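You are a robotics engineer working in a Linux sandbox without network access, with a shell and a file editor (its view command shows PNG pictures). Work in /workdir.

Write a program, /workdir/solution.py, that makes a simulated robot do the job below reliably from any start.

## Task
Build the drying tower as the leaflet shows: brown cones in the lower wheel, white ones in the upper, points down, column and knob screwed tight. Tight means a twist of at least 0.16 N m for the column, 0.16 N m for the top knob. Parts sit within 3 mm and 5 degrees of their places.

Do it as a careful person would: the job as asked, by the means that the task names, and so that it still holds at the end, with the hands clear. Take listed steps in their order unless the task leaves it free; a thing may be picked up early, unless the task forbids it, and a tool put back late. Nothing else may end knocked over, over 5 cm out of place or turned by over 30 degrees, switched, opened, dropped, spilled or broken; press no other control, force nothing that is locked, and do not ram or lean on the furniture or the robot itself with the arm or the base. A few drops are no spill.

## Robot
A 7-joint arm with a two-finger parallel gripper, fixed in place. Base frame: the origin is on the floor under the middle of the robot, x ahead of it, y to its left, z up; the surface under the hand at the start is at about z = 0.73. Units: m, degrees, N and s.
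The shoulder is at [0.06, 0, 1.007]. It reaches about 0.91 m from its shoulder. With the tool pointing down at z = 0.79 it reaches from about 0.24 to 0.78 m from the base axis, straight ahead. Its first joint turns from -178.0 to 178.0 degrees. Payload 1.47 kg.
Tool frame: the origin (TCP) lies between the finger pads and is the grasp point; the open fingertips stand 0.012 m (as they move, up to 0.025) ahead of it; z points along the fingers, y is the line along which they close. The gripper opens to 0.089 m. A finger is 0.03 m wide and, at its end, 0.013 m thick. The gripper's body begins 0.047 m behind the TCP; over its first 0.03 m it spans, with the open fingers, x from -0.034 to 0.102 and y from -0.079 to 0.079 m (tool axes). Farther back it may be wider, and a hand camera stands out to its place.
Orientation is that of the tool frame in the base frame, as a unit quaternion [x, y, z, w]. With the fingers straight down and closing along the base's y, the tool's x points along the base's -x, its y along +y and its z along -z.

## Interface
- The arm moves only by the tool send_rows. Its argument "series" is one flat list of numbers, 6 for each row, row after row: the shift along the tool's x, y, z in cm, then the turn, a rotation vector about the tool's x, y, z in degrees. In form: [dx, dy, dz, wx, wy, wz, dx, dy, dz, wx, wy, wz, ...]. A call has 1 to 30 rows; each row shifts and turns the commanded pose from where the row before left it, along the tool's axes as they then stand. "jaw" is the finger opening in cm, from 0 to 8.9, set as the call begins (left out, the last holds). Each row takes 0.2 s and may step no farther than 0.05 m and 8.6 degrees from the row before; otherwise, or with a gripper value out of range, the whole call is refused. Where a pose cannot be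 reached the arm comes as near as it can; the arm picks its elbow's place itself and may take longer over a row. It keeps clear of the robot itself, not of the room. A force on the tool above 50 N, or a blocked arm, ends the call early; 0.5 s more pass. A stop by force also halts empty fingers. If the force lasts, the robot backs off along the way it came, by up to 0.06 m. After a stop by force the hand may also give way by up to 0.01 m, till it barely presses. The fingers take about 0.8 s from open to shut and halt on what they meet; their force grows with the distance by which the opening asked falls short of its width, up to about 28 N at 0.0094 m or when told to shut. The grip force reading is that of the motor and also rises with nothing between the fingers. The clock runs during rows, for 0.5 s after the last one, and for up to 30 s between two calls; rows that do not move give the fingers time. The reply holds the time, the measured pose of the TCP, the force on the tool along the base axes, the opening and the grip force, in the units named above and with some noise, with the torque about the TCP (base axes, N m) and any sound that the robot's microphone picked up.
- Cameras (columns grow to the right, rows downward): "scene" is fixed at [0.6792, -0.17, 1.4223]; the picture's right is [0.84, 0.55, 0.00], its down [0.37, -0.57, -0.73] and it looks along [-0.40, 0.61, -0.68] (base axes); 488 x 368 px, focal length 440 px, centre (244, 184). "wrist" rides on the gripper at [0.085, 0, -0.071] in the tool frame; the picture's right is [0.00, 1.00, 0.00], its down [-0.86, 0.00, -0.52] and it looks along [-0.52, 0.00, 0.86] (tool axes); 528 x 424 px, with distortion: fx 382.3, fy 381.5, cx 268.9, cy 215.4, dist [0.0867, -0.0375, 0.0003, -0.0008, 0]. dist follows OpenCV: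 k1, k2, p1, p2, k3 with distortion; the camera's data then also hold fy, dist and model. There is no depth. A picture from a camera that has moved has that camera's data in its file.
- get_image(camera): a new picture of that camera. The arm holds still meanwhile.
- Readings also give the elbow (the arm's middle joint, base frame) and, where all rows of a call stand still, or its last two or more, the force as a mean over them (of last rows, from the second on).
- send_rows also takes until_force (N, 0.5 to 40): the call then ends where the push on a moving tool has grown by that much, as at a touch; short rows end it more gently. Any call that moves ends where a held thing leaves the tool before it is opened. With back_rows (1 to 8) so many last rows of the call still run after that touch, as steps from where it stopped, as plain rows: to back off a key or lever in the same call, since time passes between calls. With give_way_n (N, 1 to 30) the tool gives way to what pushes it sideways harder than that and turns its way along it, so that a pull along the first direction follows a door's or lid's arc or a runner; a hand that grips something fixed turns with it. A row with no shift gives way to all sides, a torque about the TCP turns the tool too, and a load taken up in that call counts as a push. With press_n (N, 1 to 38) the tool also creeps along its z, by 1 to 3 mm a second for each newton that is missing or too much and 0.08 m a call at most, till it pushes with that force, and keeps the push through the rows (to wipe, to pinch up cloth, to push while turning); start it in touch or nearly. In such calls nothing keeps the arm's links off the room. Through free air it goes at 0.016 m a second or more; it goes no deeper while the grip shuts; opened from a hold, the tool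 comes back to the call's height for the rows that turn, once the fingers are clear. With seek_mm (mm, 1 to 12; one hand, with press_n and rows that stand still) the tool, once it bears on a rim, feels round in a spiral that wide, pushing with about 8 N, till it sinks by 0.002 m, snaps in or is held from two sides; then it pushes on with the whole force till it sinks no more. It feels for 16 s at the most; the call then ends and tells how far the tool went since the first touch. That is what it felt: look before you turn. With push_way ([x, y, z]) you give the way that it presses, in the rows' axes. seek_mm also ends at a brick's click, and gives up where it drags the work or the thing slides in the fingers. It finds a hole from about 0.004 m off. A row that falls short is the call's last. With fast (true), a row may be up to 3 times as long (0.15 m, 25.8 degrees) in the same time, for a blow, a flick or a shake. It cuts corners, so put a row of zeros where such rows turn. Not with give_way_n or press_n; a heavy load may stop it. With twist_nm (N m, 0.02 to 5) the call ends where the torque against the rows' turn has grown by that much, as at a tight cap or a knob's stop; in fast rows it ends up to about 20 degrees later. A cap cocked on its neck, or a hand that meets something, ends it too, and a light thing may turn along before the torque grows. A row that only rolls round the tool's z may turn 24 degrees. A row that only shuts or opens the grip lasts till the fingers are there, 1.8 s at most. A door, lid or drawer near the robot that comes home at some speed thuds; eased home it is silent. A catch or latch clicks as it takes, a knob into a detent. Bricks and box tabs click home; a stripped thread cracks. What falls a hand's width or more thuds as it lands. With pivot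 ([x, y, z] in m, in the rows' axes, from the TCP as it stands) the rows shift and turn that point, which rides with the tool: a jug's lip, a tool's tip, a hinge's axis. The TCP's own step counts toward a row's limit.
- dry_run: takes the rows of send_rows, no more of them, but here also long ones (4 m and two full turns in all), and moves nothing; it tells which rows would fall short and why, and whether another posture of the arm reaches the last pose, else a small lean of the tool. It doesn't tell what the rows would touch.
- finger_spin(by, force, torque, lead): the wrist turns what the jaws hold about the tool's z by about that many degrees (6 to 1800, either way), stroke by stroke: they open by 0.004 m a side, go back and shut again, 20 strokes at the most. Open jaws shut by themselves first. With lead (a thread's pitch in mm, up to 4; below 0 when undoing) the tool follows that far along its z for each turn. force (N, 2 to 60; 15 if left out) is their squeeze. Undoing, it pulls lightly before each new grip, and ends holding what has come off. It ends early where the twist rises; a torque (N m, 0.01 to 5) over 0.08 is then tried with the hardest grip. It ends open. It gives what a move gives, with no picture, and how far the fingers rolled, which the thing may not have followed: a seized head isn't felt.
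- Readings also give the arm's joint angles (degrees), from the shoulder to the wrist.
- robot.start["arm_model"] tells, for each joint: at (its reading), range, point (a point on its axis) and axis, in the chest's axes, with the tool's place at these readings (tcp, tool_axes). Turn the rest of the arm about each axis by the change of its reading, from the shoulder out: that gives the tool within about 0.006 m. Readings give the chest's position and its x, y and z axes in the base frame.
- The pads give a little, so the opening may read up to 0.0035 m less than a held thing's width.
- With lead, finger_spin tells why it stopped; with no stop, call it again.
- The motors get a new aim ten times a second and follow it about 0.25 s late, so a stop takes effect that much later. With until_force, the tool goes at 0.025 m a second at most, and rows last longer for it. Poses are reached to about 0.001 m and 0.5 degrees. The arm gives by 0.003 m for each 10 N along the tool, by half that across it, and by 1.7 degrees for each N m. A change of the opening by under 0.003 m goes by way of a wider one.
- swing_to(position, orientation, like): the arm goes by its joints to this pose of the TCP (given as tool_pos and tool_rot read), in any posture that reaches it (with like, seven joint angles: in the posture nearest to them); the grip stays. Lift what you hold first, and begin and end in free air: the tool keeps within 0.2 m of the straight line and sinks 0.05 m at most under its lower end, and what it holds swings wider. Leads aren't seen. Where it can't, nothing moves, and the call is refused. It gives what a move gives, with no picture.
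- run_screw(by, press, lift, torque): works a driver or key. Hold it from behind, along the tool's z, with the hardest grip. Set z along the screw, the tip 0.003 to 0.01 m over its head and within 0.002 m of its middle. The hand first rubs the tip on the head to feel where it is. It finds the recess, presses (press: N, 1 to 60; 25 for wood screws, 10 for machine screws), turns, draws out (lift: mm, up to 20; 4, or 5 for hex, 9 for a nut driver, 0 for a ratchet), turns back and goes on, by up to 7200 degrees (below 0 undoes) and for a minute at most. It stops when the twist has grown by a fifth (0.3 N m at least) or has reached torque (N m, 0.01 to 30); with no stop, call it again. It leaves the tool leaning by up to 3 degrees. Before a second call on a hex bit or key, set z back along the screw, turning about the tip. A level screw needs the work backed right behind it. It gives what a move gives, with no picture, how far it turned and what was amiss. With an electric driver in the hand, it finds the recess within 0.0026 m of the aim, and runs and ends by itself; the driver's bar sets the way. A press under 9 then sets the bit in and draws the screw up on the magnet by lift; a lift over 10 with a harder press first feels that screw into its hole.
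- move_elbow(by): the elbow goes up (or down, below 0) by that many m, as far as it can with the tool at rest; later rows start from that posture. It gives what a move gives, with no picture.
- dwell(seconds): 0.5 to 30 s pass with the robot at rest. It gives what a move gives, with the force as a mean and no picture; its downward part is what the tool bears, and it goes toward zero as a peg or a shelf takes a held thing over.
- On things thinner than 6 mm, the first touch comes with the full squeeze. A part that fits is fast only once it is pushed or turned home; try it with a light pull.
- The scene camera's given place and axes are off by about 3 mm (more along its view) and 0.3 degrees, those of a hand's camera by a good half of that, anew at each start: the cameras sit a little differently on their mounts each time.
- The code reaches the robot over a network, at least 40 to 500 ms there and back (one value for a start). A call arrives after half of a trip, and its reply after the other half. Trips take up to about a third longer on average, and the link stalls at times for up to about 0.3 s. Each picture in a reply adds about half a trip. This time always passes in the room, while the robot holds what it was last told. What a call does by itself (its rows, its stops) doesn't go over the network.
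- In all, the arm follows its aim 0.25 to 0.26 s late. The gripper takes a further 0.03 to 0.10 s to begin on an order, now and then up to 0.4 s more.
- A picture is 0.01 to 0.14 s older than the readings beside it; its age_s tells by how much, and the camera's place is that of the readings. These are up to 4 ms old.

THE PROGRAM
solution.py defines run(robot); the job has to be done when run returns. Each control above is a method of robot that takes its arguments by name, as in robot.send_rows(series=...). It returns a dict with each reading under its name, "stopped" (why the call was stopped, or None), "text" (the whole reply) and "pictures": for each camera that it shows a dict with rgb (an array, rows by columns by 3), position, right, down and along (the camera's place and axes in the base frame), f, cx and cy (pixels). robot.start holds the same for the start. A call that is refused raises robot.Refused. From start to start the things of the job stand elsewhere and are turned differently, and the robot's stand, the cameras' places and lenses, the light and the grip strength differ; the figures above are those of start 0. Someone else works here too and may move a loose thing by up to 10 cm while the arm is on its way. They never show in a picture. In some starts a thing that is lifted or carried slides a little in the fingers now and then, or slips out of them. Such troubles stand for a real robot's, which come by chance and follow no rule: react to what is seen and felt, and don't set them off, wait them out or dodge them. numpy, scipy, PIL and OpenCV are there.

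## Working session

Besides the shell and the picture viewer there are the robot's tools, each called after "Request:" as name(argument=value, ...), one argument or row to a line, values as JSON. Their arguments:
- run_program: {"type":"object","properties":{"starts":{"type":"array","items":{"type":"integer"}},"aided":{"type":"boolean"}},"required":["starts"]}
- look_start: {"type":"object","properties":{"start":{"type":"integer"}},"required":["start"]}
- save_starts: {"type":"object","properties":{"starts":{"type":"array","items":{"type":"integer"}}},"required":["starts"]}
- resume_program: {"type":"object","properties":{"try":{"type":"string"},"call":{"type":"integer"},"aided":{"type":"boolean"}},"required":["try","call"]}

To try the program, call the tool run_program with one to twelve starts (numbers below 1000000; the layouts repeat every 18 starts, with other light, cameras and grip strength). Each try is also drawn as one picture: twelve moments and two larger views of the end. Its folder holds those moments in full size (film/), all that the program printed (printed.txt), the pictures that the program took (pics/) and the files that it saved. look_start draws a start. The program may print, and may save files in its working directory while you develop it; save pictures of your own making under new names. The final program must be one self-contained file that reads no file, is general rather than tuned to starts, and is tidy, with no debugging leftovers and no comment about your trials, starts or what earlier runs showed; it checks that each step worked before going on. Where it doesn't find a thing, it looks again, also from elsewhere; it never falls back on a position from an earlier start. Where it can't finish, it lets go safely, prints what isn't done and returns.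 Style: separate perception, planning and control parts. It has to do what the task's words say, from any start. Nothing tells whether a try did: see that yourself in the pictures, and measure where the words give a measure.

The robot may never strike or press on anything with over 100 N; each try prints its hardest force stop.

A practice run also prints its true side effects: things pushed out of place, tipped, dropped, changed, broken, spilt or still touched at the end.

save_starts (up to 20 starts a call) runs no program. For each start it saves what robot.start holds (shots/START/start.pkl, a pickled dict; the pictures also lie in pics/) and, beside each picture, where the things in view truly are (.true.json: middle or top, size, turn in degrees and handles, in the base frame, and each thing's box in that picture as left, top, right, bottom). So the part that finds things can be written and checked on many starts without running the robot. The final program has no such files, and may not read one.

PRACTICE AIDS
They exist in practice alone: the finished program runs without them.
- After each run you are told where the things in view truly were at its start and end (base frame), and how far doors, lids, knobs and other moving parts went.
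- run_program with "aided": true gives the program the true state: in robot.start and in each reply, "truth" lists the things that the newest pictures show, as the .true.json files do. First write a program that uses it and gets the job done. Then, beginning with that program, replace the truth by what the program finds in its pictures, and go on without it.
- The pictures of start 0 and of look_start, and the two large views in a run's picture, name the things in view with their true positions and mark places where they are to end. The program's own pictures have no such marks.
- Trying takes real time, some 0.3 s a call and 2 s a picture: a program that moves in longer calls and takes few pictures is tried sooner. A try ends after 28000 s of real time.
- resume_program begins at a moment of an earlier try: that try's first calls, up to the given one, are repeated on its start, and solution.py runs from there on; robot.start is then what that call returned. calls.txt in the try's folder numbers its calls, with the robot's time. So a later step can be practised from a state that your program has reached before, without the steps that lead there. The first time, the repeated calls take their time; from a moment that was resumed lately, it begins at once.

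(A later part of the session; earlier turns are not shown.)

```bash
cd /workdir; cat src/p4_plan.py
```

```text
# ======================================================================================
# Planning
# ======================================================================================

SHOULDER_HEIGHT, UPPER_ARM, FOREARM, ARM_LENGTH, ARM_RADIUS = 1.007, 0.2977, 0.3512, 0.637, 0.07


class Posture:
    """The arm with its elbow up and its tool at a pose. Places are counted from the shoulder."""

    ORIGIN = at_height(SHOULDER, SHOULDER_HEIGHT)

    def __init__(self, tool):
        self.across, _, self.along = tool.rotation.as_matrix().T
        self.flange = tool.position - 0.247 * self.along - self.ORIGIN
        self.wrist = self.flange
        self.forearm = unit(heading(bearing(self.flange)) - 0.7 * UP)
        for _ in range(6):
            self.offset = unit(self.forearm - (self.forearm @ self.along) * self.along)
            before, self.wrist = self.wrist, self.flange - 0.076 * self.offset
            span, out = np.linalg.norm(self.wrist), heading(bearing(self.wrist))
            cosine = (span ** 2 + FOREARM ** 2 - UPPER_ARM ** 2) / (2 * span * FOREARM)
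            slope = np.arcsin(self.wrist[2] / span) - np.arccos(min(cosine, 1.0))
            self.elbow = self.wrist - FOREARM * (np.cos(slope) * out + np.sin(slope) * UP)
            self.dip = 0.2225 - slope
            self.forearm = np.cos(self.dip) * out - np.sin(self.dip) * UP
            self.settled = np.linalg.norm(self.wrist - before) < 0.001
            if self.settled:
                break

    def joints(self):
        turn = bearing(self.wrist)
        lean = np.degrees(np.arctan2(self.elbow @ heading(turn), self.elbow[2])) - 10.16
        inward = -np.sin(self.dip) * heading(turn) - np.cos(self.dip) * UP
        wrist = np.degrees([np.arctan2(self.along @ heading(turn + 90), self.along @ inward),
                            np.arccos(np.clip(self.along @ self.forearm, -1, 1)),
                            np.arctan2(np.cross(self.offset, self.across) @ self.along, self.offset @ self.across)])
        return [float(angle) for angle in (turn, lean, 0.0, 90 - lean + np.degrees(self.dip), *wrist)]

    @property
    def plain(self):
        """Whether the elbow is not folded up, the forearm not turned over and the wrist well bent."""
        fold = 165 if self.along[2] < -0.99 else 152     # with a leaning tool the true fold is less certain
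        return self.settled and self.joints[3] < fold and abs(self.joints[4]) < 105 and self.joints[5] > 15

    @property
    def spine(self):
        """Points along the middle of the forearm and the wrist, in the base frame."""
        return self.ORIGIN + np.vstack([np.linspace(self.elbow, self.wrist, 11)[3:],
                                        np.linspace(self.wrist, self.flange, 4)[1:]])


@dataclass(frozen=True)
class Aim:
    """A tool pose with the fingers closing along a level line.

    The roll is the bearing of the camera's side, counted from straight outward.
    The pitch swings the fingers from straight down toward that side.
    """

    position: np.ndarray
    roll: float = 0.0
    pitch: float = 0.0

    @staticmethod
    def of(pose):
        side = bearing(pose.rotation.apply([0.0, 1.0, 0.0])) + 90
        pitch = np.degrees(np.arctan2(pose.axis @ heading(side), -pose.axis[2]))
        return Aim(pose.position, wrap(side - azimuth(pose.position)), float(pitch))

    @staticmethod
    def facing(side, pitch, point, place):
        """The aim with the camera toward this bearing that puts a point of the tool frame on a place."""
        position = place - Aim(place, side - azimuth(place), pitch).pose.rotation.apply(point)
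        return Aim(position, wrap(side - azimuth(position)), pitch)

    @property
    def side(self):
        return azimuth(self.position) + self.roll

    def pose(self):
        return Pose(self.position, Rotation.from_euler("ZYX", [self.side, -self.pitch, 180], degrees=True))

    def shifted(self, offset):
        """The same orientation in the room at another place."""
        position = self.position + offset
        return Aim(position, self.roll + wrap(azimuth(self.position) - azimuth(position)), self.pitch)

    def backed(self, distance):
        return self.shifted(-distance * self.pose.axis)

    def raised(self, height):
        return self.shifted(height * UP)

    def posture(self):
        return Posture(self.pose)

    @property
    def reachable(self):
        wrist = self.posture.wrist
        return (np.linalg.norm(wrist) <= ARM_LENGTH and np.hypot(*wrist[:2]) > 0.16 and reach_of(self.position) > 0.2
                and self.posture.plain and max(abs(self.roll), abs(self.posture.joints[6])) <= 160)

    def pulled_in(self):
        """The aim, pitched less and moved level toward the shoulder as far as the wrist and the arm's length demand."""
        aim = self
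        while abs(aim.pitch) > 4 and not aim.posture.plain:
            aim = replace(aim, pitch=aim.pitch - 4 * np.sign(aim.pitch))
        for _ in range(4):
            excess = np.linalg.norm(aim.posture.wrist) - ARM_LENGTH
            if excess > 0:
                aim = aim.shifted(-1.1 * excess * heading(bearing(aim.posture.wrist)))
        return aim

    def toward(self, other, share):
        return Aim(self.position + share * (other.position - self.position),
                   self.roll + share * (other.roll - self.roll), self.pitch + share * (other.pitch - self.pitch))

    def line_to(self, other, step, turn=7.5):
        """Aims on the straight way to the other, no farther apart than the step and the turn."""
        length = np.linalg.norm(other.position - self.position)
        nearest = min(reach_of(self.position), reach_of(other.position))
        swept = abs(other.roll - self.roll) + np.degrees(length / nearest)
        count = max(int(np.ceil(max(length / step, np.hypot(swept, other.pitch - self.pitch) / turn))), 1)
        return [self.toward(other, (k + 1) / count) for k in range(count)]


@dataclass(frozen=True)
class Handle:
    """How a part is held, and from how far it is looked at before."""

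    heights: tuple      # places on its axis where it may be gripped, the best first
    depth: float        # how far the fingertips reach past that place when it stands
    wide: float         # opening on the way in and out
    squeeze: float      # by how much the opening that is asked for falls short of its width
    standoff: float


CONE_HANDLE = Handle((0.073, 0.06, 0.047, 0.032, 0.018), 0.008, 0.023, 0.0035, 0.09)
HANDLES = {WHEEL: Handle((0.034,), 0.007, 0.05, 0.032, 0.12),
           COLUMN: Handle((0.055, 0.04, 0.025), 0.008, 0.045, 0.024, 0.12),
           KNOB: Handle((0.013, 0.015, 0.008), 0.006, 0.048, 0.029, 0.12),
           BROWN: CONE_HANDLE,
           WHITE: CONE_HANDLE}


@dataclass(frozen=True)
class Seat:
    """A place for a part. The part meets it this much higher and slides down from there."""

    pose: Pose
    entry: float = 0.0
    keyed: bool = False     # whether a wheel's holes have to point as the pose says


@dataclass(frozen=True)
class Grasp:
    """Where the fingers take a part, how wide it is there, and the shift that frees it."""

    aim: Aim
    width: float
    way_out: np.ndarray


def sides(pose, step=15):
    """Bearings of the camera's side that keep the pose's axis between the fingers, with its lean that way."""
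    if not 4 < pose.lean < 176:
        return [(azimuth(pose.position) + roll, 180.0 * (pose.lean > 90)) for roll in range(-150, 151, step)]
    return [(bearing(pose.axis), pose.lean), (bearing(pose.axis) + 180, -pose.lean)]


def pad_point(pitch, depth, width):
    """The middle of the level line across the finger pad that lies this far over the pad's lowest corner."""
    sine, cosine = max(abs(np.sin(np.radians(pitch))), 1e-6), np.cos(np.radians(pitch))
    across = (np.clip((depth - 0.02 * cosine) / sine, 0, 0.03) + min(depth / sine, 0.03)) / 2
    return [np.sign(pitch) * (across - 0.015), 0.0, fingertip(width) - (depth - across * sine) / cosine]


def holds(body):
    """The ways to take a body: the cost of the pitch and of the place on the body, the aim and the width."""
    handle = HANDLES[body.shape]
    upright = body.pose.lean < 4
    for rank, height in enumerate(handle.heights[:1] if upright else handle.heights):
        width = 2 * float(np.interp(height + 0.004 * (body.shape in CONES), *body.shape.profile.T))
        depth = handle.depth if abs(body.pose.axis[2]) > 0.8 else width / 2 - 0.0018
        for side, lean in sides(body.pose):
            in_line = [] if upright or abs(lean) > 40 else [-lean]
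            for pitch in [*in_line, *range(-40, 81, 10)]:
                points = [] if body.shape is WHEEL and abs(pitch + lean) > 35 else [pad_point(pitch, depth, width)]
                if body.shape is KNOB and not upright and abs(pitch) > 25:
                    points += [[x, 0.0, fingertip(width) - 0.003] for x in (0.0, -0.002 * np.sign(pitch))]
                for point in points:
                    yield abs(pitch) / 15 + rank / 2, Aim.facing(side, pitch, point, body.point(height)), width


def placing(held, pose, side, lean=0.0):
    """The aim, with the camera toward this side, that brings a held body to a pose's place and lean."""
    slant = np.degrees(np.arctan2(held.pose.axis[0], -held.pose.axis[2]))
    return Aim.facing(side, wrap(slant - lean), held.position, pose.position)


def placings(held, seat):
    """The ways to bring a held body to a seat."""
    if not seat.keyed:
        return [placing(held, seat.pose, side, lean) for side, lean in sides(seat.pose, 10)]
    first = seat.pose.yaw - (placing(held, seat.pose, 0.0).pose * held.pose).yaw
    return [placing(held, seat.pose, first + k * HOLE_STEP) for k in range(5)]


@functools.lru_cache(maxsize=32)
def hand_skin(*openings):
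    """Points on the faces of the hand's boxes, at each of these openings."""
    points = []
    for box in {box for opening in openings for box in hand_boxes(opening)}:
        grid = np.stack(np.meshgrid(*(np.linspace(a, b, int(abs(b - a) / 0.012) + 2) for a, b in box)), axis=-1)
        points.append(grid[np.isclose(grid[..., None], box).any(axis=(-1, -2))])
    return np.vstack(points)


class Planner:
    """Chooses grasps, placings and ways that keep the hand clear of what is on the table."""

    MARGIN = 0.015
    UNDERSIDE = ARM_RADIUS * np.vstack([-UP, circle(0.5, -0.87, 6), circle(0.87, -0.5, 10)])

    def __init__(self, bodies, surroundings):
        self.bodies, self.surroundings, self.table = bodies, surroundings, surroundings.table
        self.solid = np.vstack([np.empty((0, 3)), *(body.pose.apply(body.shape.skin) for body in bodies)])
        self.skyline = self.relief(self.solid, 0.004)

    def canopy(self):
        """The relief that ways through the air keep above."""
        return np.maximum(self.relief(self.solid, self.MARGIN), self.relief(self.surroundings.tall, 0.01)) + self.MARGIN

    def without(self, *bodies):
        return Planner([body for body in self.bodies if body not in bodies], self.surroundings)

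    def relief(self, points, margin):
        """A map of the highest point within the margin around each cell of the table."""
        heights = np.full(self.table.cells.shape[:2], TABLE, np.float32)
        np.maximum.at(heights, self.table.index(points), points[:, 2])
        return cv2.dilate(heights, disc_kernel(margin / self.table.CELL + 0.5))

    def sunk(self, relief, aim, opening, held=None):
        """How far the forearm, the hand or what is between its fingers lies under a relief; below zero if over it."""
        opening = round(opening, 3)
        hand = ([hand_skin(opening), held.pose.apply(held.shape.skin)] if held
                else [hand_skin(opening, 0.55 * opening, 0.1 * opening)])
        arm = aim.posture.spine[:, None] + self.UNDERSIDE
        points = np.vstack([aim.pose.apply(np.vstack(hand)), *arm])
        return float((relief[self.table.index(points)] - points[:, 2]).max())

    @staticmethod
    def gaps(points, aim, opening):
        """Distance of the points from each piece of the hand and from the forearm."""
        boxes, spine = np.array(hand_boxes(opening))[..., None], aim.posture.spine
        local = aim.pose.rotation.as_matrix().T @ (points - aim.position).T
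        near = (local[2] < 0.06) & (np.abs(local[0]) < 0.17) & (np.abs(local[1]) < 0.15)
        local = np.ascontiguousarray(local[:, near])
        beyond = np.abs(local - boxes.mean(axis=2)) - np.ptp(boxes, axis=2) / 2
        high = points[points[:, 2] > spine[:, 2].min() - ARM_RADIUS - 0.03]
        return np.append(beyond.max(axis=1).min(axis=1, initial=1.0), cdist(high, spine).min(initial=1.0) - ARM_RADIUS)

    def crowding(self, aim, opening):
        """A cost that grows as the hand nears things; infinite where it would touch a known one."""
        over_table = min(aim.pose.apply(hand_skin(round(opening, 3)))[:, 2].min(),
                         aim.posture.spine[:, 2].min() - ARM_RADIUS) - TABLE
        gaps = np.append(self.gaps(self.solid, aim, opening), over_table) if over_table > 0.0007 else np.zeros(1)
        if gaps.min() < 0.0007:
            return np.inf
        doubtful = self.gaps(self.surroundings.tall, aim, opening).min()
        return np.exp(-gaps / 0.005).sum() + 2 * np.exp(-max(doubtful, -0.03) / self.MARGIN)

    def passage(self, aim, shift, opening, held=None):
        """The crowding on the straight way from the aim; infinite unless there is open sky at its end."""
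        if self.sunk(self.skyline, aim.shifted(shift), opening, held) > 0 or not aim.shifted(shift / 3).reachable:
            return np.inf
        count = int(np.linalg.norm(shift) / 0.02) + 1
        return max(self.crowding(aim.shifted(shift * (k + 1) / count), opening) for k in range(count))

    def way_out(self, aim, width, held):
        """The cheapest shift that frees a gripped body, with its cost: upward, or else out from under something."""
        for height in (0.03, 0.06):
            cost = self.passage(aim, height * UP, width, held)
            if cost < np.inf:
                return cost / 2, height * UP
        best, body = (np.inf, None), Body(held.shape, aim.pose * held.pose)
        for shift in (0.06 * heading(aim.side + turn) + 0.01 * UP for turn in range(0, 360, 45)):
            if all(body.distance(self.solid - shift * share).min() > -0.002 for share in np.linspace(0.15, 1, 7)):
                best = min(best, (1 + self.passage(aim, shift, width, held), shift), key=lambda option: option[0])
        return best

    @staticmethod
    def twist(aim, roll):
        """The cost of a wrist that is rolled far, or far from where it was."""
        return abs(aim.roll) * (0.002 + abs(aim.pitch) / 4000) + abs(aim.roll - roll) * 0.001

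    def best_placing(self, held, seats, roll):
        """The cheapest placing of a held body on any of the seats: cost, aim and seat."""
        wide, best = HANDLES[held.shape].wide, (np.inf, None, None)
        options = [(self.twist(aim, roll) + abs(aim.pitch) / 30, aim, seat)
                   for seat in seats for aim in placings(held, seat) if -62 < aim.pitch < 82]
        for cost, aim, seat in sorted(options, key=lambda option: option[0]):
            rise = (seat.entry + self.MARGIN) * UP
            if cost < best[0] and aim.reachable and aim.shifted(rise).reachable:
                cost += self.crowding(aim, wide)
                if cost < best[0]:
                    cost += max(self.passage(aim, shift, wide) for shift in (rise, -0.045 * aim.pose.axis)) / 2
                if cost < best[0]:
                    best = (cost, aim, seat)
        return best

    def grasps(self, body, roll, wanted):
        """The wanted grasps of a body that the hand can get into and out of, with their costs; the plainest first."""
        handle, rest = HANDLES[body.shape], self.without(body)
        options = [(cost + self.twist(aim, roll), aim, width) for cost, aim, width in holds(body)]
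        for cost, aim, width in sorted(options, key=lambda option: option[0]):
            held = Body(body.shape, aim.pose.inverse() * body.pose)
            if aim.reachable and wanted(cost, held):
                cost += self.crowding(aim, handle.wide)
                if wanted(cost, held):
                    cost += self.passage(aim, -handle.standoff * aim.pose.axis, handle.wide) / 2
                if wanted(cost, held):
                    extra, shift = rest.way_out(aim, width, held)
                    if wanted(cost + extra, held):
                        yield cost + extra, Grasp(aim, width, shift), held

    def best_grasp(self, body, seats, roll, straight=False):
        """The cheapest grasp from which the body can go to one of the seats, or None.

        A straight grasp has the body's axis along the tool's, as screwing needs it.
        """
        rest, best, onward = self.without(body), (np.inf, None), {}

        def kind(held):
            return tuple(np.round(np.append(held.position * 1500, held.pose.axis * 30)))

        def wanted(cost, held):
            return cost + onward.get(kind(held), 0.0) < best[0] and not (straight and held.pose.lean < 177)

        for cost, grasp, held in self.grasps(body, roll, wanted):
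            if kind(held) not in onward:
                onward[kind(held)] = rest.best_placing(held, seats, grasp.aim.roll)[0]
            if wanted(cost, held):
                best = (cost + onward[kind(held)], grasp)
        return best[1]

    def route(self, start, goal, opening, held=None):
        """A clear way as three legs: up, across and down. A part is carried low, and over bare table."""
        relief = self.canopy if held else self.canopy + self.MARGIN
        vias = [[]]
        if level_distance(start.position, goal.position) > 0.05:
            vias += [[start.position + length * heading(angle)]
                     for length in (0.07, 0.14) for angle in range(0, 360, 30)]
        ways = [self.contour(start, goal, via, relief, opening, held)
                for via in vias if all(reach_of(place) > 0.28 for place in via)]
        clutter = cv2.blur((self.skyline > TABLE) + 3.0 * (self.surroundings.room == 0), (41, 41))

        def cost(way):
            places = np.array([(aim.pose * held.pose if held else aim).position for aim in (start, *way, goal)])
            exposure = 15 * (places[:, 2] - TABLE) + 8 * clutter[self.table.index(places)] * bool(held)
            return np.linalg.norm(np.diff(places, axis=0), axis=1) @ (1 + (exposure[1:] + exposure[:-1]) / 2)

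        way = min(ways, key=cost)
        return [[aim.pulled_in() for aim in start.line_to(start.raised(way[0].position[2] - start.position[2]), 0.035)],
                way[:0:-2][::-1],
                [aim.pulled_in() for aim in goal.raised(way[-1].position[2] - goal.position[2]).line_to(goal, 0.035)]]

    def contour(self, start, goal, vias, relief, opening, held):
        """Aims from over the start to over the goal that stay above the relief, with one rise and one fall."""
        corners = np.array([at_height(place, 0.0) for place in (start.position, *vias, goal.position)])
        marks = np.append(0, np.cumsum(np.linalg.norm(np.diff(corners, axis=0), axis=1) + 1e-6))
        turn = np.hypot(goal.roll - start.roll, goal.pitch - start.pitch)
        along = np.linspace(0, marks[-1], int(max(marks[-1] / 0.013, turn / 3.5)) + 2)
        places = np.column_stack([np.interp(along, marks, x) for x in corners.T])
        level = [replace(start.toward(goal, mark / marks[-1]), position=place) for mark, place in zip(along, places)]
        heights = np.full(len(level), min(start.position[2], goal.position[2]))
        heights[[0, -1]] = start.position[2], goal.position[2]
        for _ in range(2):
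            way = [aim.raised(height).pulled_in() for aim, height in zip(level, heights)]
            heights += np.maximum([self.sunk(relief, aim, opening, held) for aim in way], 0)
            heights = np.minimum(np.maximum.accumulate(heights), np.maximum.accumulate(heights[::-1])[::-1])
            heights = (heights - 1.3 * np.abs(along - along[:, None])).max(axis=1)
        return [aim.raised(height).pulled_in() for aim, height in zip(level, heights)]

    def in_the_clear(self, aim, opening):
        """An aim near this one that the arm reaches with room around the hand; rather aside than higher up."""
        shifts = np.vstack([np.zeros(3), *(circle(length, 0.0, 8) for length in (0.04, 0.08, 0.13))])
        options = [aim.shifted(shift).pulled_in() for shift in shifts]
        for _ in range(2):
            options = [option.raised(max(self.sunk(self.canopy, option, opening), 0)).pulled_in() for option in options]
        return min(options, key=lambda option: np.linalg.norm((option.position - aim.position) * [1, 1, 1.5])
                   + (not option.reachable))

    def free_spots(self, radius, near, count=6):
        """Bare places well within reach that have this much room around them, the nearest first."""
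        spots = np.array([at_height(SHOULDER, TABLE) + reach * heading(azimuth(near) + turn)
                          for reach in np.arange(0.34, 0.65, 0.03) for turn in range(-90, 91, 4)])
        room = self.surroundings.room_at(spots)
        for body in self.bodies:
            room = np.minimum(room, body.distance(spots + 0.008 * UP))
        merit = np.minimum(room - radius, 0.06) * 6 - np.linalg.norm(spots - near, axis=1)
        chosen = []
        for k in np.argsort(-merit):
            if room[k] > radius and all(level_distance(spots[k], spot) > 0.05 for spot in chosen):
                chosen.append(spots[k])
        return chosen[:count]

    def stands(self, shape, slots, near):
        """Seats off the tower where a part can stand: free slots for a cone, bare table for the others."""
        if shape in CONES:
            return [Seat(slot, BLOCK.height - BLOCK_SLOTS[0][2]) for slot in slots
                    if Body(shape, slot.shifted(0.03 * UP)).distance(self.solid).min() > 0.002]
        return [Seat(Pose(spot)) for spot in self.free_spots(shape.radius + 0.035, near)]

    def beds(self, shape, near):
        """Seats where a part lies across the arm's reach, from where it can be stood up."""
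        spots = self.free_spots(0.07, at_height(SHOULDER, TABLE) + 0.48 * heading(azimuth(near)))
        return [Seat(Body.along(shape, spot + (shape.radius + 0.0015) * UP, heading(azimuth(spot) + turn)).pose)
                for spot in spots if shape is not WHEEL for turn in (-100, -60, 60, 100)]


def tower_seat(tower, hole):
    """The seat of the tower's next part. A wheel's holes lie over those below, or one points outward."""
    step = STEPS[tower.done]
    if step.shape is WHEEL:
        tower = tower.turned(tower.done > 0, tower.yaws[0] if tower.done else azimuth(tower.position))
    return Seat(tower.place(tower.done, hole), step.entry, keyed=step.shape is WHEEL)


def tower_seats(tower, loose):
    """The seats for the tower's next part that no loose body covers, by their holes."""
    points = np.vstack([np.zeros(3), *(body.pose.apply(body.shape.skin) for body in loose)])
    seats = {hole: tower_seat(tower, hole) for hole in tower.open_holes()}
    return {hole: seat for hole, seat in seats.items()
            if Body(STEPS[tower.done].shape, seat.pose).distance(points).min() > 0}


def is_engaged(body, tower):
    """Whether a part that is to be screwed on next already sits on its stud."""
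    step, offset = STEPS[tower.done], body.position - tower.place(tower.done).position
    centred = body.pose.lean < 4 and np.hypot(*offset[:2]) < 0.003
    return bool(step.torque) and centred and offset[2] < step.entry - 0.0015


@dataclass(frozen=True)
class Move:
    """A part to take, its grasp, and the seats off the tower where it may go; none if it is to be mounted."""

    body: Body
    grasp: Grasp
    seats: tuple = ()


class Strategy:
    """Decides which part to move next for the leaflet's current step, and where to."""

    def __init__(self, scene, roll):
        self.scene, self.roll, self.step = scene, roll, STEPS[scene.tower.done]
        self.planner = Planner(scene.bodies, scene.surroundings)

    def next_move(self):
        """Fallen parts go first, while there is most room around them; of the others the farthest. May be None."""
        parts = sorted((body for body in self.scene.loose if body.shape is self.step.shape),
                       key=lambda body: -reach_of(body.position))
        groups = [[body for body in parts if self.scene.stands_ready(body) == ready] for ready in (False, True)]
        moves = (way(self.planner, body) for group in groups
                 for way in (self.to_tower, self.aside, self.room_for) for body in group)
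        return next((move for move in moves if move), None)

    def to_tower(self, planner, body):
        seats = tower_seats(self.scene.tower, besides(self.scene.loose, body)).values()
        grasp = planner.best_grasp(body, seats, self.roll, straight=bool(self.step.torque))
        return grasp and Move(body, grasp)

    def aside(self, planner, body, wanted=None):
        """A move to a better place off the tower, out of the way of a wanted move."""
        for seats in (planner.stands(body.shape, self.scene.slots, body.middle), planner.beds(body.shape, body.middle)):
            seats = tuple(seat for seat in seats if not (wanted and self.hinders(Body(body.shape, seat.pose), wanted)))
            grasp = planner.best_grasp(body, seats, self.roll) if seats else None
            if grasp:
                return Move(body, grasp, seats)
        return None

    def hinders(self, other, move):
        alone, handle, aim = Planner([other], self.scene.surroundings), HANDLES[move.body.shape], move.grasp.aim
        held = Body(move.body.shape, aim.pose.inverse() * move.body.pose)
        return np.isinf(alone.crowding(aim, handle.wide)
                        + alone.passage(aim, -handle.standoff * aim.pose.axis, handle.wide)
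                        + alone.passage(aim, move.grasp.way_out, move.grasp.width, held))

    def room_for(self, planner, body):
        """A move of a neighbour that keeps the hand from a body."""
        movable = [other for other in self.scene.loose if other.shape is not BLOCK and other is not body]
        movable += self.scene.tower.cones if self.step.shape in CONES else []
        movable.sort(key=lambda other: body.distance(other.pose.apply(other.shape.skin)).min())
        for count in (1, 2, 4, 10):
            freed = planner.without(*movable[:count])
            wanted = self.to_tower(freed, body) or self.aside(freed, body)
            for other in movable[:count] if wanted else []:
                if self.hinders(other, wanted):
                    due = other.shape is self.step.shape and other in self.scene.loose
                    move = (due and self.to_tower(planner, other)) or self.aside(planner, other, wanted)
                    if move:
                        return move
        return None
```

```bash
cd /workdir; cat src/p5_arm.py src/p6_job.py
```

```text
# ======================================================================================
# Control
# ======================================================================================

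class Setback(Exception):
    """A step did not work out, but the job may go on after a new look at the table."""


class Refusal(Setback):
    """The robot would not make a call; nothing has moved."""


class Arm:
    """The robot's calls. Rows are relative, so the commanded pose is tracked here."""

    def __init__(self, robot):
        self.robot = robot
        self.mount = np.zeros(6)
        self.read(robot.start)
        self.commanded, self.exact = self.tool, False
        self.jaw, self.width = self.opening, None   # the opening asked for, and the width of a firm hold

    def read(self, reply):
        self.tool = Pose(np.array(reply["tool_pos"]), Rotation.from_quat(reply["tool_rot"]))
        self.opening, self.joints = reply["opening"], reply["joint angles"]
        self.stopped = reply.get("stopped") or ""

    def call(self, control, ends_at=None, **arguments):
        """Makes a call that should leave the commanded pose at `ends_at`. Tells whether it ran to its end."""
        try:
            self.read(getattr(self.robot, control)(**arguments))
        except self.robot.Refused as refusal:
            raise Refusal(f"the robot refused a call: {refusal}") from refusal
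        if self.stopped or ends_at is None:
            self.commanded, self.exact = self.tool, False
        else:
            self.commanded = ends_at
        if self.width and (self.opening < 0.87 * self.width or "left the tool" in self.stopped):
            self.width = None
            raise Setback("the part slipped in the fingers")
        return not self.stopped

    @property
    def aim(self):
        """The commanded pose, its roll counted the way that the wrist is wound."""
        aim, wound = Aim.of(self.commanded), self.joints[4] + self.joints[6]
        return replace(aim, roll=wrap(aim.roll + wound) - wound)

    @property
    def contorted(self):
        """Whether the upper arm, the forearm or the wrist has turned over."""
        return abs(self.joints[2]) > 85 or abs(self.joints[4]) > 130 or self.joints[5] < 0

    def send(self, poses, **options):
        """Sends the tool through the poses, a row for each. Tells whether it got to the end."""
        for first in range(0, len(poses), 30):
            way = [self.commanded, *poses[first:first + 30]]
            rows = [a.inverse() * b for a, b in zip(way, way[1:])]
            series = [float(x) for row in rows for x in (*row.position * 100, *row.rotation.as_rotvec(degrees=True))]
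            if not self.call("send_rows", way[-1], series=series, **options):
                return False
        return True

    def move(self, *aims, **options):
        """Moves through free air by way of the aims, easing into the last one. If it falls short, it goes back."""
        way = [self.aim]
        for aim in aims:
            way += way[-1].line_to(aim, 0.036, 8.0)
        way[-1:] = [way[-2].toward(way[-1], share) for share in (0.6, 0.85, 0.96, 1.0)]
        if not self.send([aim.pose for aim in way[1:]], **options):
            raise Setback(f"a move was stopped: {self.stopped}")
        if np.linalg.norm(self.tool.position - self.commanded.position) > 0.006:
            self.send([aim.pose for aim in way[-2::-1]])
            self.exact = False
            raise Setback("the arm fell short of its aim")

    def feel(self, offset, force, gentle=0.006):
        """Shifts the tool slowly, and slower still over the last stretch. Tells whether a touch stopped it."""
        start, length, way = self.commanded, np.linalg.norm(offset), unit(offset)
        brisk = max(length - gentle, 0.0)
        marks = [*np.linspace(0, brisk, int(np.ceil(brisk / 0.005)) + 1)[1:],
                 *np.linspace(brisk, length, int(np.ceil((length - brisk) / 0.0015)) + 1)[1:]]
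        if self.send([start.shifted(way * mark) for mark in marks], until_force=force):
            return False
        self.commanded = start.shifted(way * ((self.tool.position - start.position) @ way))
        return True

    def seek(self, width):
        """Pushes down lightly and feels round for a hole or a stud. Tells whether it was found."""
        down = self.commanded.rotation.inv().apply(-UP).tolist()
        self.call("send_rows", series=[0.0] * 48, press_n=6, push_way=down, seek_mm=width * 1000)
        return "it sank" in self.stopped

    def spin(self, angle, torque):
        """Turns what the fingers hold along the kit's thread. Tells whether the twist rose to the torque."""
        self.width = None
        self.call("finger_spin", by=angle, force=15, torque=torque, lead=float(np.sign(angle)) * 1.25)
        return "torque" in self.stopped

    def swing(self, aim, like=None):
        """Goes by the joints to the aim, by default in the plain posture; the commanded pose is then exact."""
        pose, like = aim.pose, like or aim.posture.joints
        if not self.call("swing_to", pose, position=pose.position.tolist(),
                         orientation=pose.rotation.as_quat().tolist(), like=like):
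            raise Setback(f"a swing was stopped: {self.stopped}")
        self.exact = True

    def settle(self):
        """Brings a drifted elbow up, and makes the commanded pose exact after a call that left it in doubt."""
        aim = self.aim
        if abs(self.joints[2]) > 20:
            self.call("move_elbow", by=0.3)
        if not self.exact:
            self.swing(aim, self.joints)

    def grip(self, opening):
        self.jaw, self.width = opening, None
        self.send([self.commanded], jaw=opening * 100)

    def holds_something(self):
        """Shuts the fingers a little more, and tells whether they meet anything."""
        if self.jaw and not self.width:
            self.grip(max(self.jaw - 0.0035, 0.0))
        return self.opening > self.jaw + 0.002

    def look(self):
        picture = self.robot.get_image(camera="wrist")["pictures"]["wrist"]
        return View(picture, self.mount, self.tool, self.opening)


# ======================================================================================
# The job
# ======================================================================================

class Builder:
    """Mounts the parts in the leaflet's order, and checks each step before the next."""

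    SURVEYS = [(0.52, (-14, 14, 42, -42)), (0.36, (-35, 0, 35)), (0.62, (0, 30, 60, -30, -60))]
    SURE = 0.3
    PATIENCE = 4

    def __init__(self, robot):
        self.arm, self.scene = Arm(robot), Scene()
        self.held, self.lost_at = None, None
        camera = robot.start["pictures"]["scene"]
        eye, along = np.array(camera["position"]), np.array(camera["along"])
        self.middle = azimuth(eye + along * (TABLE - eye[2]) / along[2])

    @property
    def planner(self):
        return Planner(self.scene.bodies, self.scene.surroundings)

    @property
    def carried(self):
        return Body(self.held.shape, self.arm.tool * self.held.pose)

    def height_over(self, seat):
        return self.carried.position[2] - seat.pose.position[2]

    def travel(self, goal, opening=None):
        """Goes up, across and down to the goal. An empty hand takes this opening on the way."""
        if not self.held:
            self.unwind()
        up, across, down = self.planner.route(self.arm.aim, goal, max(opening or 0.0, self.arm.opening), self.held)
        if up[-1].position[2] > self.arm.commanded.position[2] + 0.0005:
            self.arm.move(*up)
        self.arm.settle()
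        self.arm.move(*across, **({"jaw": opening * 100} if opening else {}))
        self.arm.settle()
        if np.linalg.norm(down[-1].position - self.arm.commanded.position) > 0.0005:
            self.arm.move(*down)

    def rise(self, height):
        here = self.arm.aim
        if here.position[2] < height:
            self.arm.move(*(aim.pulled_in() for aim in here.line_to(here.raised(height - here.position[2]), 0.035)))

    def unwind(self):
        """Brings a contorted arm back to its plain posture, high over the table."""
        if self.arm.contorted:
            with contextlib.suppress(Setback):
                self.rise(1.14)
            self.arm.swing(Aim(at_height(SHOULDER, 1.14) + 0.45 * heading(azimuth(self.arm.tool.position))))

    # ---- Finding things

    def survey(self, reach, turns, views):
        """Adds views from above, but keeps to where the table has been seen, for walls stand beyond it."""
        self.rise(1.12)
        self.arm.grip(0.089)
        for turn in turns:
            if len(views) < 2 or table_reaches(views, self.middle + turn * 1.1):
                with contextlib.suppress(Refusal):
                    self.arm.swing(Aim(at_height(SHOULDER, 1.2) + reach * heading(self.middle + turn), 0.0, 31.0))
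                    views.append(self.arm.look())
        if not views:
            raise Setback("the table cannot be looked at")

    def inspect(self, place):
        """Looks at a place from four sides. Returns the views."""
        tops = [body.point(body.shape.height)[2] for body in self.scene.bodies
                if level_distance(body.position, place) < 0.15]
        height = max([0.84, place[2] + 0.06, *tops]) + 0.05
        rolls, views = (-135.0, -45.0, 45.0, 135.0), []
        for roll in rolls[::1 if self.arm.aim.roll < 0 else -1]:
            aim = Aim(at_height(place, height), roll)
            aim = aim.shifted((0.6 * (height - place[2]) - 0.06) * heading(aim.side))
            self.travel(self.planner.in_the_clear(aim, 0.089), 0.089)
            views.append(self.arm.look())
        return views

    def calibrate(self, surveyed):
        """Measures the hand camera's mount and the foot's place, by looking at the foot from four sides."""
        views = self.inspect(self.scene.tower.position + 0.04 * UP)
        wheels = [(body, surveyed) for body in self.scene.loose if body.shape is WHEEL]
        mount = calibrate([(self.scene.tower.disc, views + surveyed), *wheels])
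        for view in views + surveyed:
            view.remount(mount)
        foot, share = locate(views, self.scene.tower.disc)
        if share < 0.45 or not mount.any():
            raise Setback("the foot is not where it was")
        self.arm.mount, self.scene.tower = mount, Tower(foot.position)
        self.scene.survey(surveyed, untouched=True)

    def look_for(self, body):
        """Looks closely for a part near where it is guessed to be, however it lies. Tells whether it was found.

        A doubtful find, or one off to the side, is looked at once more.
        """
        for _ in range(2):
            place = body.middle
            body, sure = find_fallen(self.inspect(place), self.scene.tint, body, self.scene.bodies)
            if sure < 0.3 or not self.scene.surroundings.admits(body):
                return False
            if sure > 0.5 and level_distance(body.middle, place) < 0.05:
                break
        return sure > (0.36 if body.shape is COLUMN and body.pose.lean < 4 else 0.45) and self.scene.add(body)

    def hunt(self, shape, views, tried):
        """Looks for a missing part where the views hint at it, and where it was lost."""
        centres = [at_height(SHOULDER, TABLE) + 0.52 * heading(self.middle + turn) for turn in (-35, 0, 35)]
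        guesses = hints(views, self.scene, shape, centres if tried or self.lost_at is None else [self.lost_at])
        guesses[1:1] = [] if self.lost_at is None else [Body(shape, Pose(at_height(self.lost_at, TABLE)))]
        for guess in guesses:
            if all(level_distance(guess.middle, place) > 0.05 for place in tried):
                tried.append(guess.middle)
                if self.look_for(guess):
                    return True
        return False

    def take_stock(self):
        """Finds the tower and the loose parts, from more and more places while something is missing."""
        views, tried, untouched = [], collections.defaultdict(list), not self.arm.mount.any()
        for reach, turns in self.SURVEYS:
            self.survey(reach, turns, views)
            found = self.scene.survey(views, untouched)
            for shape in [] if untouched else self.scene.missing:
                if self.hunt(shape, views, tried[shape]):
                    self.scene.surroundings = Surroundings(self.scene.surroundings.table, self.scene.bodies)
            if found and not self.scene.missing:
                break
        if not self.scene.tower:
            raise Setback("the tower's foot was not found")
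        if untouched:
            self.calibrate(views)

    # ---- Handling a part

    def confirm(self, body, extent):
        """Looks at a loose part and corrects its pose. Returns its place."""
        seen, share = locate([self.arm.look()], body, besides(self.scene.bodies, body), extent)
        if share < self.SURE:
            raise Setback(f"the {body.shape.name} is not where it was")
        body.pose = seen.pose
        return seen.position

    def close_on(self, body, grasp):
        """Goes down to the body, with the grasp following it as the looks correct its pose, and grips it."""
        aim, offset = grasp.aim, grasp.aim.position - body.middle
        steady, expected = self.scene.stands_ready(body), body.position
        first = self.confirm(body, 0.8)
        aim = aim.shifted(body.middle + offset - aim.position)
        self.arm.move(aim.backed(0.07))
        if self.arm.feel(aim.position - self.arm.commanded.position, 4):
            if np.linalg.norm(aim.position - self.arm.tool.position) > 0.004:
                raise Setback(f"the fingers met something on their way to the {body.shape.name}")
            self.arm.move(self.arm.aim.raised(0.0015))
        place = self.confirm(body, 0.4)
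        if steady:
            place = np.median([expected, first, place], axis=0)
        elif np.linalg.norm(place - first) < 0.003:
            place = (first + place) / 2
        if np.linalg.norm(place - first) > 0.003:
            self.arm.feel(place - first, 4)
        body.pose = replace(body.pose, position=place)
        pose = self.arm.tool.inverse() * body.pose
        self.arm.grip(max(grasp.width - HANDLES[body.shape].squeeze, 0.0))
        if not max(grasp.width - 0.0045, self.arm.jaw + 0.001) < self.arm.opening < grasp.width + 0.0032:
            raise Setback(f"the fingers did not close on the {body.shape.name}")
        self.held, self.arm.width = Body(body.shape, Pose(pose.position * [1, 0, 1], pose.rotation)), self.arm.opening

    def take(self, body, grasp):
        """Grips a body. If that fails, the hand backs out and the body counts as missing."""
        handle = HANDLES[body.shape]
        self.travel(grasp.aim.backed(handle.standoff).pulled_in(), handle.wide)
        start = self.arm.aim
        try:
            self.close_on(body, grasp)
        except Setback:
            self.arm.grip(handle.wide)
            self.arm.move(start)
            raise
        finally:
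            self.lost_at = body.middle
            self.scene.remove(body)

    def pick(self, body, grasp):
        """Takes a body and lifts it free."""
        self.take(body, grasp)
        if body.pose.lean < 4 and level_distance(body.position, self.scene.tower.position) > 0.07:
            self.arm.move(self.arm.aim.shifted(grasp.way_out))
        elif self.arm.feel(grasp.way_out, 7, gentle=0.0):
            self.arm.move(grasp.aim)
            self.release()
            raise Setback(f"the {body.shape.name} is caught")

    def check_hold(self):
        """Looks how the part sits in the fingers now. Returns the view."""
        view = self.arm.look()
        self.held = held_pose(view, self.held, self.scene.bodies)
        return view

    def lower(self, seat, side, lean, force):
        """Lowers the held part onto the seat until it bears. Returns by how much it stands too high."""
        self.arm.move(placing(self.held, seat.pose, side, lean).raised(seat.entry + 0.005))
        self.arm.feel(-(seat.entry + 0.012) * UP, force, gentle=0.012)
        return self.height_over(seat)

    def release(self):
        self.lost_at = self.carried.middle
        handle, self.held = HANDLES[self.held.shape], None
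        self.arm.grip(handle.wide)
        self.arm.move(self.arm.aim.backed(0.045).pulled_in())

    def set_down(self, seats):
        """Puts the held part down on one of the seats, as a loose part."""
        _, aim, seat = self.planner.best_placing(self.held, seats, self.arm.aim.roll)
        if aim is None:
            raise Setback(f"there is no place to put the {self.held.shape.name} down")
        lean = seat.pose.lean * np.sign(seat.pose.axis @ heading(aim.side))
        for _ in range(3):
            self.travel(aim.raised(seat.entry + 0.015))
            self.check_hold()
            if self.lower(seat, aim.side, lean, 2.5) < 0.008:
                break
            self.arm.move(aim.raised(seat.entry + 0.015))
        else:
            raise Setback(f"the {self.held.shape.name} cannot be put down")
        body = Body(self.held.shape, Pose(seat.pose.position, self.carried.pose.rotation))
        self.release()
        if seat.pose.lean < 4:
            self.scene.add(settled(body))
        elif not self.look_for(body):
            raise Setback(f"the {body.shape.name} has rolled away")

    def lay_down(self):
        """Lowers the held part onto bare table, however low it may hang in the fingers, and lets go."""
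        self.unwind()
        hanging = self.carried.pose.shifted(-0.6 * self.held.shape.height * UP)
        self.held = Body(self.held.shape, self.arm.tool.inverse() * hanging)
        spots = self.planner.free_spots(0.08, self.arm.tool.position) or [self.arm.tool.position]
        self.travel(Aim(at_height(spots[0], TABLE + 0.17), float(np.clip(self.arm.aim.roll, -90, 90))))
        self.arm.feel(-0.15 * UP, 2.5, gentle=0.0)
        self.release()
        self.lost_at = spots[0]

    def free_hand(self):
        """Puts down what the hand holds: on a stand if the hold is firm and allows that, or else as it comes."""
        if self.arm.width:
            with contextlib.suppress(Setback):
                self.set_down(self.planner.stands(self.held.shape, self.scene.slots, self.carried.middle))
        if self.held:
            self.lost_at = self.arm.tool.position
            if self.arm.holds_something():
                self.lay_down()
            self.held = None

    def fetch(self, step):
        """Takes a part for this step in a grasp that can mount it, after moving parts about if need be."""
        for _ in range(10):
            move = Strategy(self.scene, self.arm.aim.roll).next_move()
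            if move is None:
                break
            if not move.seats and is_engaged(move.body, self.scene.tower):
                self.take(move.body, move.grasp)
                return
            self.pick(move.body, move.grasp)
            if not move.seats:
                return
            self.set_down(move.seats)
        known = [body for body in self.scene.loose if body.shape is step.shape]
        for body in known:
            if not self.scene.stands_ready(body):
                self.lost_at = body.middle
                self.scene.remove(body)
        raise Setback(f"the {step.shape.name} " + ("cannot be gripped where it is" if known else "was not found"))

    # ---- Mounting a part

    def check_tower(self, views):
        """Corrects the tower's place and the turn of its top wheel, if the views show them well."""
        tower, share = follow_tower(views, self.scene.tower, self.scene.loose + ([self.carried] if self.held else []))
        if share > 0.45:
            hidden = self.held and self.held.shape is WHEEL
            self.scene.tower = replace(tower, yaws=self.scene.tower.yaws) if hidden else tower

    def insert_cone(self, step, seat, side):
        """Lowers the held cone into its hole, and taps round for it after a miss. Tells whether it went in."""
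        for offset in [np.zeros(3), *circle(0.0022, 0.0, 3)]:
            high = self.lower(replace(seat, pose=seat.pose.shifted(offset)), side, 0.0, 2.5)
            if abs(high - step.entry) > 0.004:
                return -0.005 < high < step.rest
            self.arm.move(self.arm.aim.raised(0.005))
        return False

    def put_on_stud(self, step, seat, side):
        """Lowers the held part onto its stud, and feels round for it after a miss. Tells whether it went on.

        A wheel that catches on its way down is first pushed on, for the search would drag the tower along.
        """
        self.lower(seat, side, 0.0, 4)
        for _ in range(2):
            if step.rest < self.height_over(seat) < step.entry - 0.005:
                self.arm.feel(-(self.height_over(seat) + 0.005) * UP, 5)
            if step.rest < self.height_over(seat) < step.entry + 0.006 and self.arm.seek(0.005) and step.torque:
                return True
        return -0.005 < self.height_over(seat) < step.rest + 0.0006

    def screw(self, step):
        """Turns the held part down its thread until it is tight, and lets go."""
        self.lost_at, self.held = self.carried.middle, None
        for _ in range(5):
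            tight = self.arm.spin(1800, step.torque)
            self.arm.grip(HANDLES[step.shape].wide)
            self.arm.move(Aim(at_height(self.scene.tower.position, self.arm.tool.position[2])))
            self.arm.settle()
            if tight:
                break
        self.arm.move(self.arm.aim.raised(0.07))
        if not tight:
            raise Setback(f"the {step.shape.name} did not come tight")

    def bring(self, step):
        """Brings the held part to the tower and into its hole or onto its stud. Returns the hole."""
        seats = tower_seats(self.scene.tower, self.scene.loose)
        _, aim, seat = self.planner.best_placing(self.held, seats.values(), self.arm.aim.roll)
        if aim is None:
            raise Setback(f"the {step.shape.name} cannot reach its place")
        hole = next(hole for hole in seats if seats[hole] is seat)
        for _ in range(3):
            self.travel(aim.raised(step.entry + 0.015))
            self.check_tower([self.check_hold()])
            seat = tower_seat(self.scene.tower, hole)
            aim = min(placings(self.held, seat), key=lambda other: abs(wrap(other.side - aim.side)))
            if (self.insert_cone if step.shape in CONES else self.put_on_stud)(step, seat, aim.side):
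                return hole
            self.arm.move(self.arm.aim.raised(step.entry + 0.015 - self.height_over(seat)))
        raise Setback(f"the {step.shape.name} does not go into its place")

    def mount(self, step):
        """Fits the held part to the tower, and checks that it sits there."""
        hole = None if is_engaged(self.carried, self.scene.tower) else self.bring(step)
        before = tower = self.scene.tower
        if step.shape is WHEEL:
            tower = tower.turned(tower.done > 0, self.carried.pose.yaw)
        if step.torque:
            self.screw(step)
        else:
            self.release()
        self.scene.tower = replace(tower, holes=(*tower.holes, hole))
        if not self.sits([self.arm.look()]) and not self.sits(self.inspect(self.scene.tower.bodies[-1].middle)):
            self.scene.tower = before
            raise Setback(f"the {step.shape.name} does not sit in its place")

    def sits(self, views):
        """Whether the views show the part mounted last in its place."""
        self.check_tower(views)
        return in_place(views, self.scene.tower.bodies[-1], self.scene.bodies)

    def final_check(self):
        """Looks at the finished tower from four sides."""
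        views = self.inspect(self.scene.tower.disc.middle)
        self.check_tower(views)
        for body in self.scene.tower.cones:
            if not in_place(views, body, self.scene.bodies):
                self.lost_at = body.middle
                self.scene.remove(body)
                raise Setback(f"a {body.shape.name} is out of its place")

    # ---- The whole job

    def recover(self):
        """Frees the hand and finds everything anew."""
        self.free_hand()
        self.unwind()
        self.take_stock()

    def build(self):
        """Works through the leaflet. Returns the last setback if the job had to be given up."""
        setbacks, setback, unsure = collections.Counter(), None, True
        while max(setbacks.values(), default=0) < self.PATIENCE:
            try:
                if unsure:
                    self.recover()
                unsure = False
                if self.scene.tower.done == len(STEPS):
                    return self.final_check()
                step = STEPS[self.scene.tower.done]
                self.fetch(step)
                self.mount(step)
            except Setback as error:
                setback, unsure = error, True
                setbacks[self.scene.tower and self.scene.tower.done, str(error)] += 1
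        return setback

    def withdraw(self):
        """Lets go of what is still held, as low as possible, and takes the hand clear."""
        with contextlib.suppress(Setback):
            self.free_hand()
        with contextlib.suppress(Setback):
            if self.held:
                self.arm.feel((TABLE - self.arm.tool.position[2]) * UP, 3)
                self.release()
        with contextlib.suppress(Setback):
            self.rise(1.05)


def run(robot):
    builder = Builder(robot)
    setback = builder.build()
    builder.withdraw()
    if setback:
        left = STEPS[builder.scene.tower.done if builder.scene.tower else 0:]
        print(f"Not finished, because {setback}. Not mounted: {', '.join(s.shape.name for s in left) or 'nothing'}.")
    else:
        print("The drying tower is built.")
```

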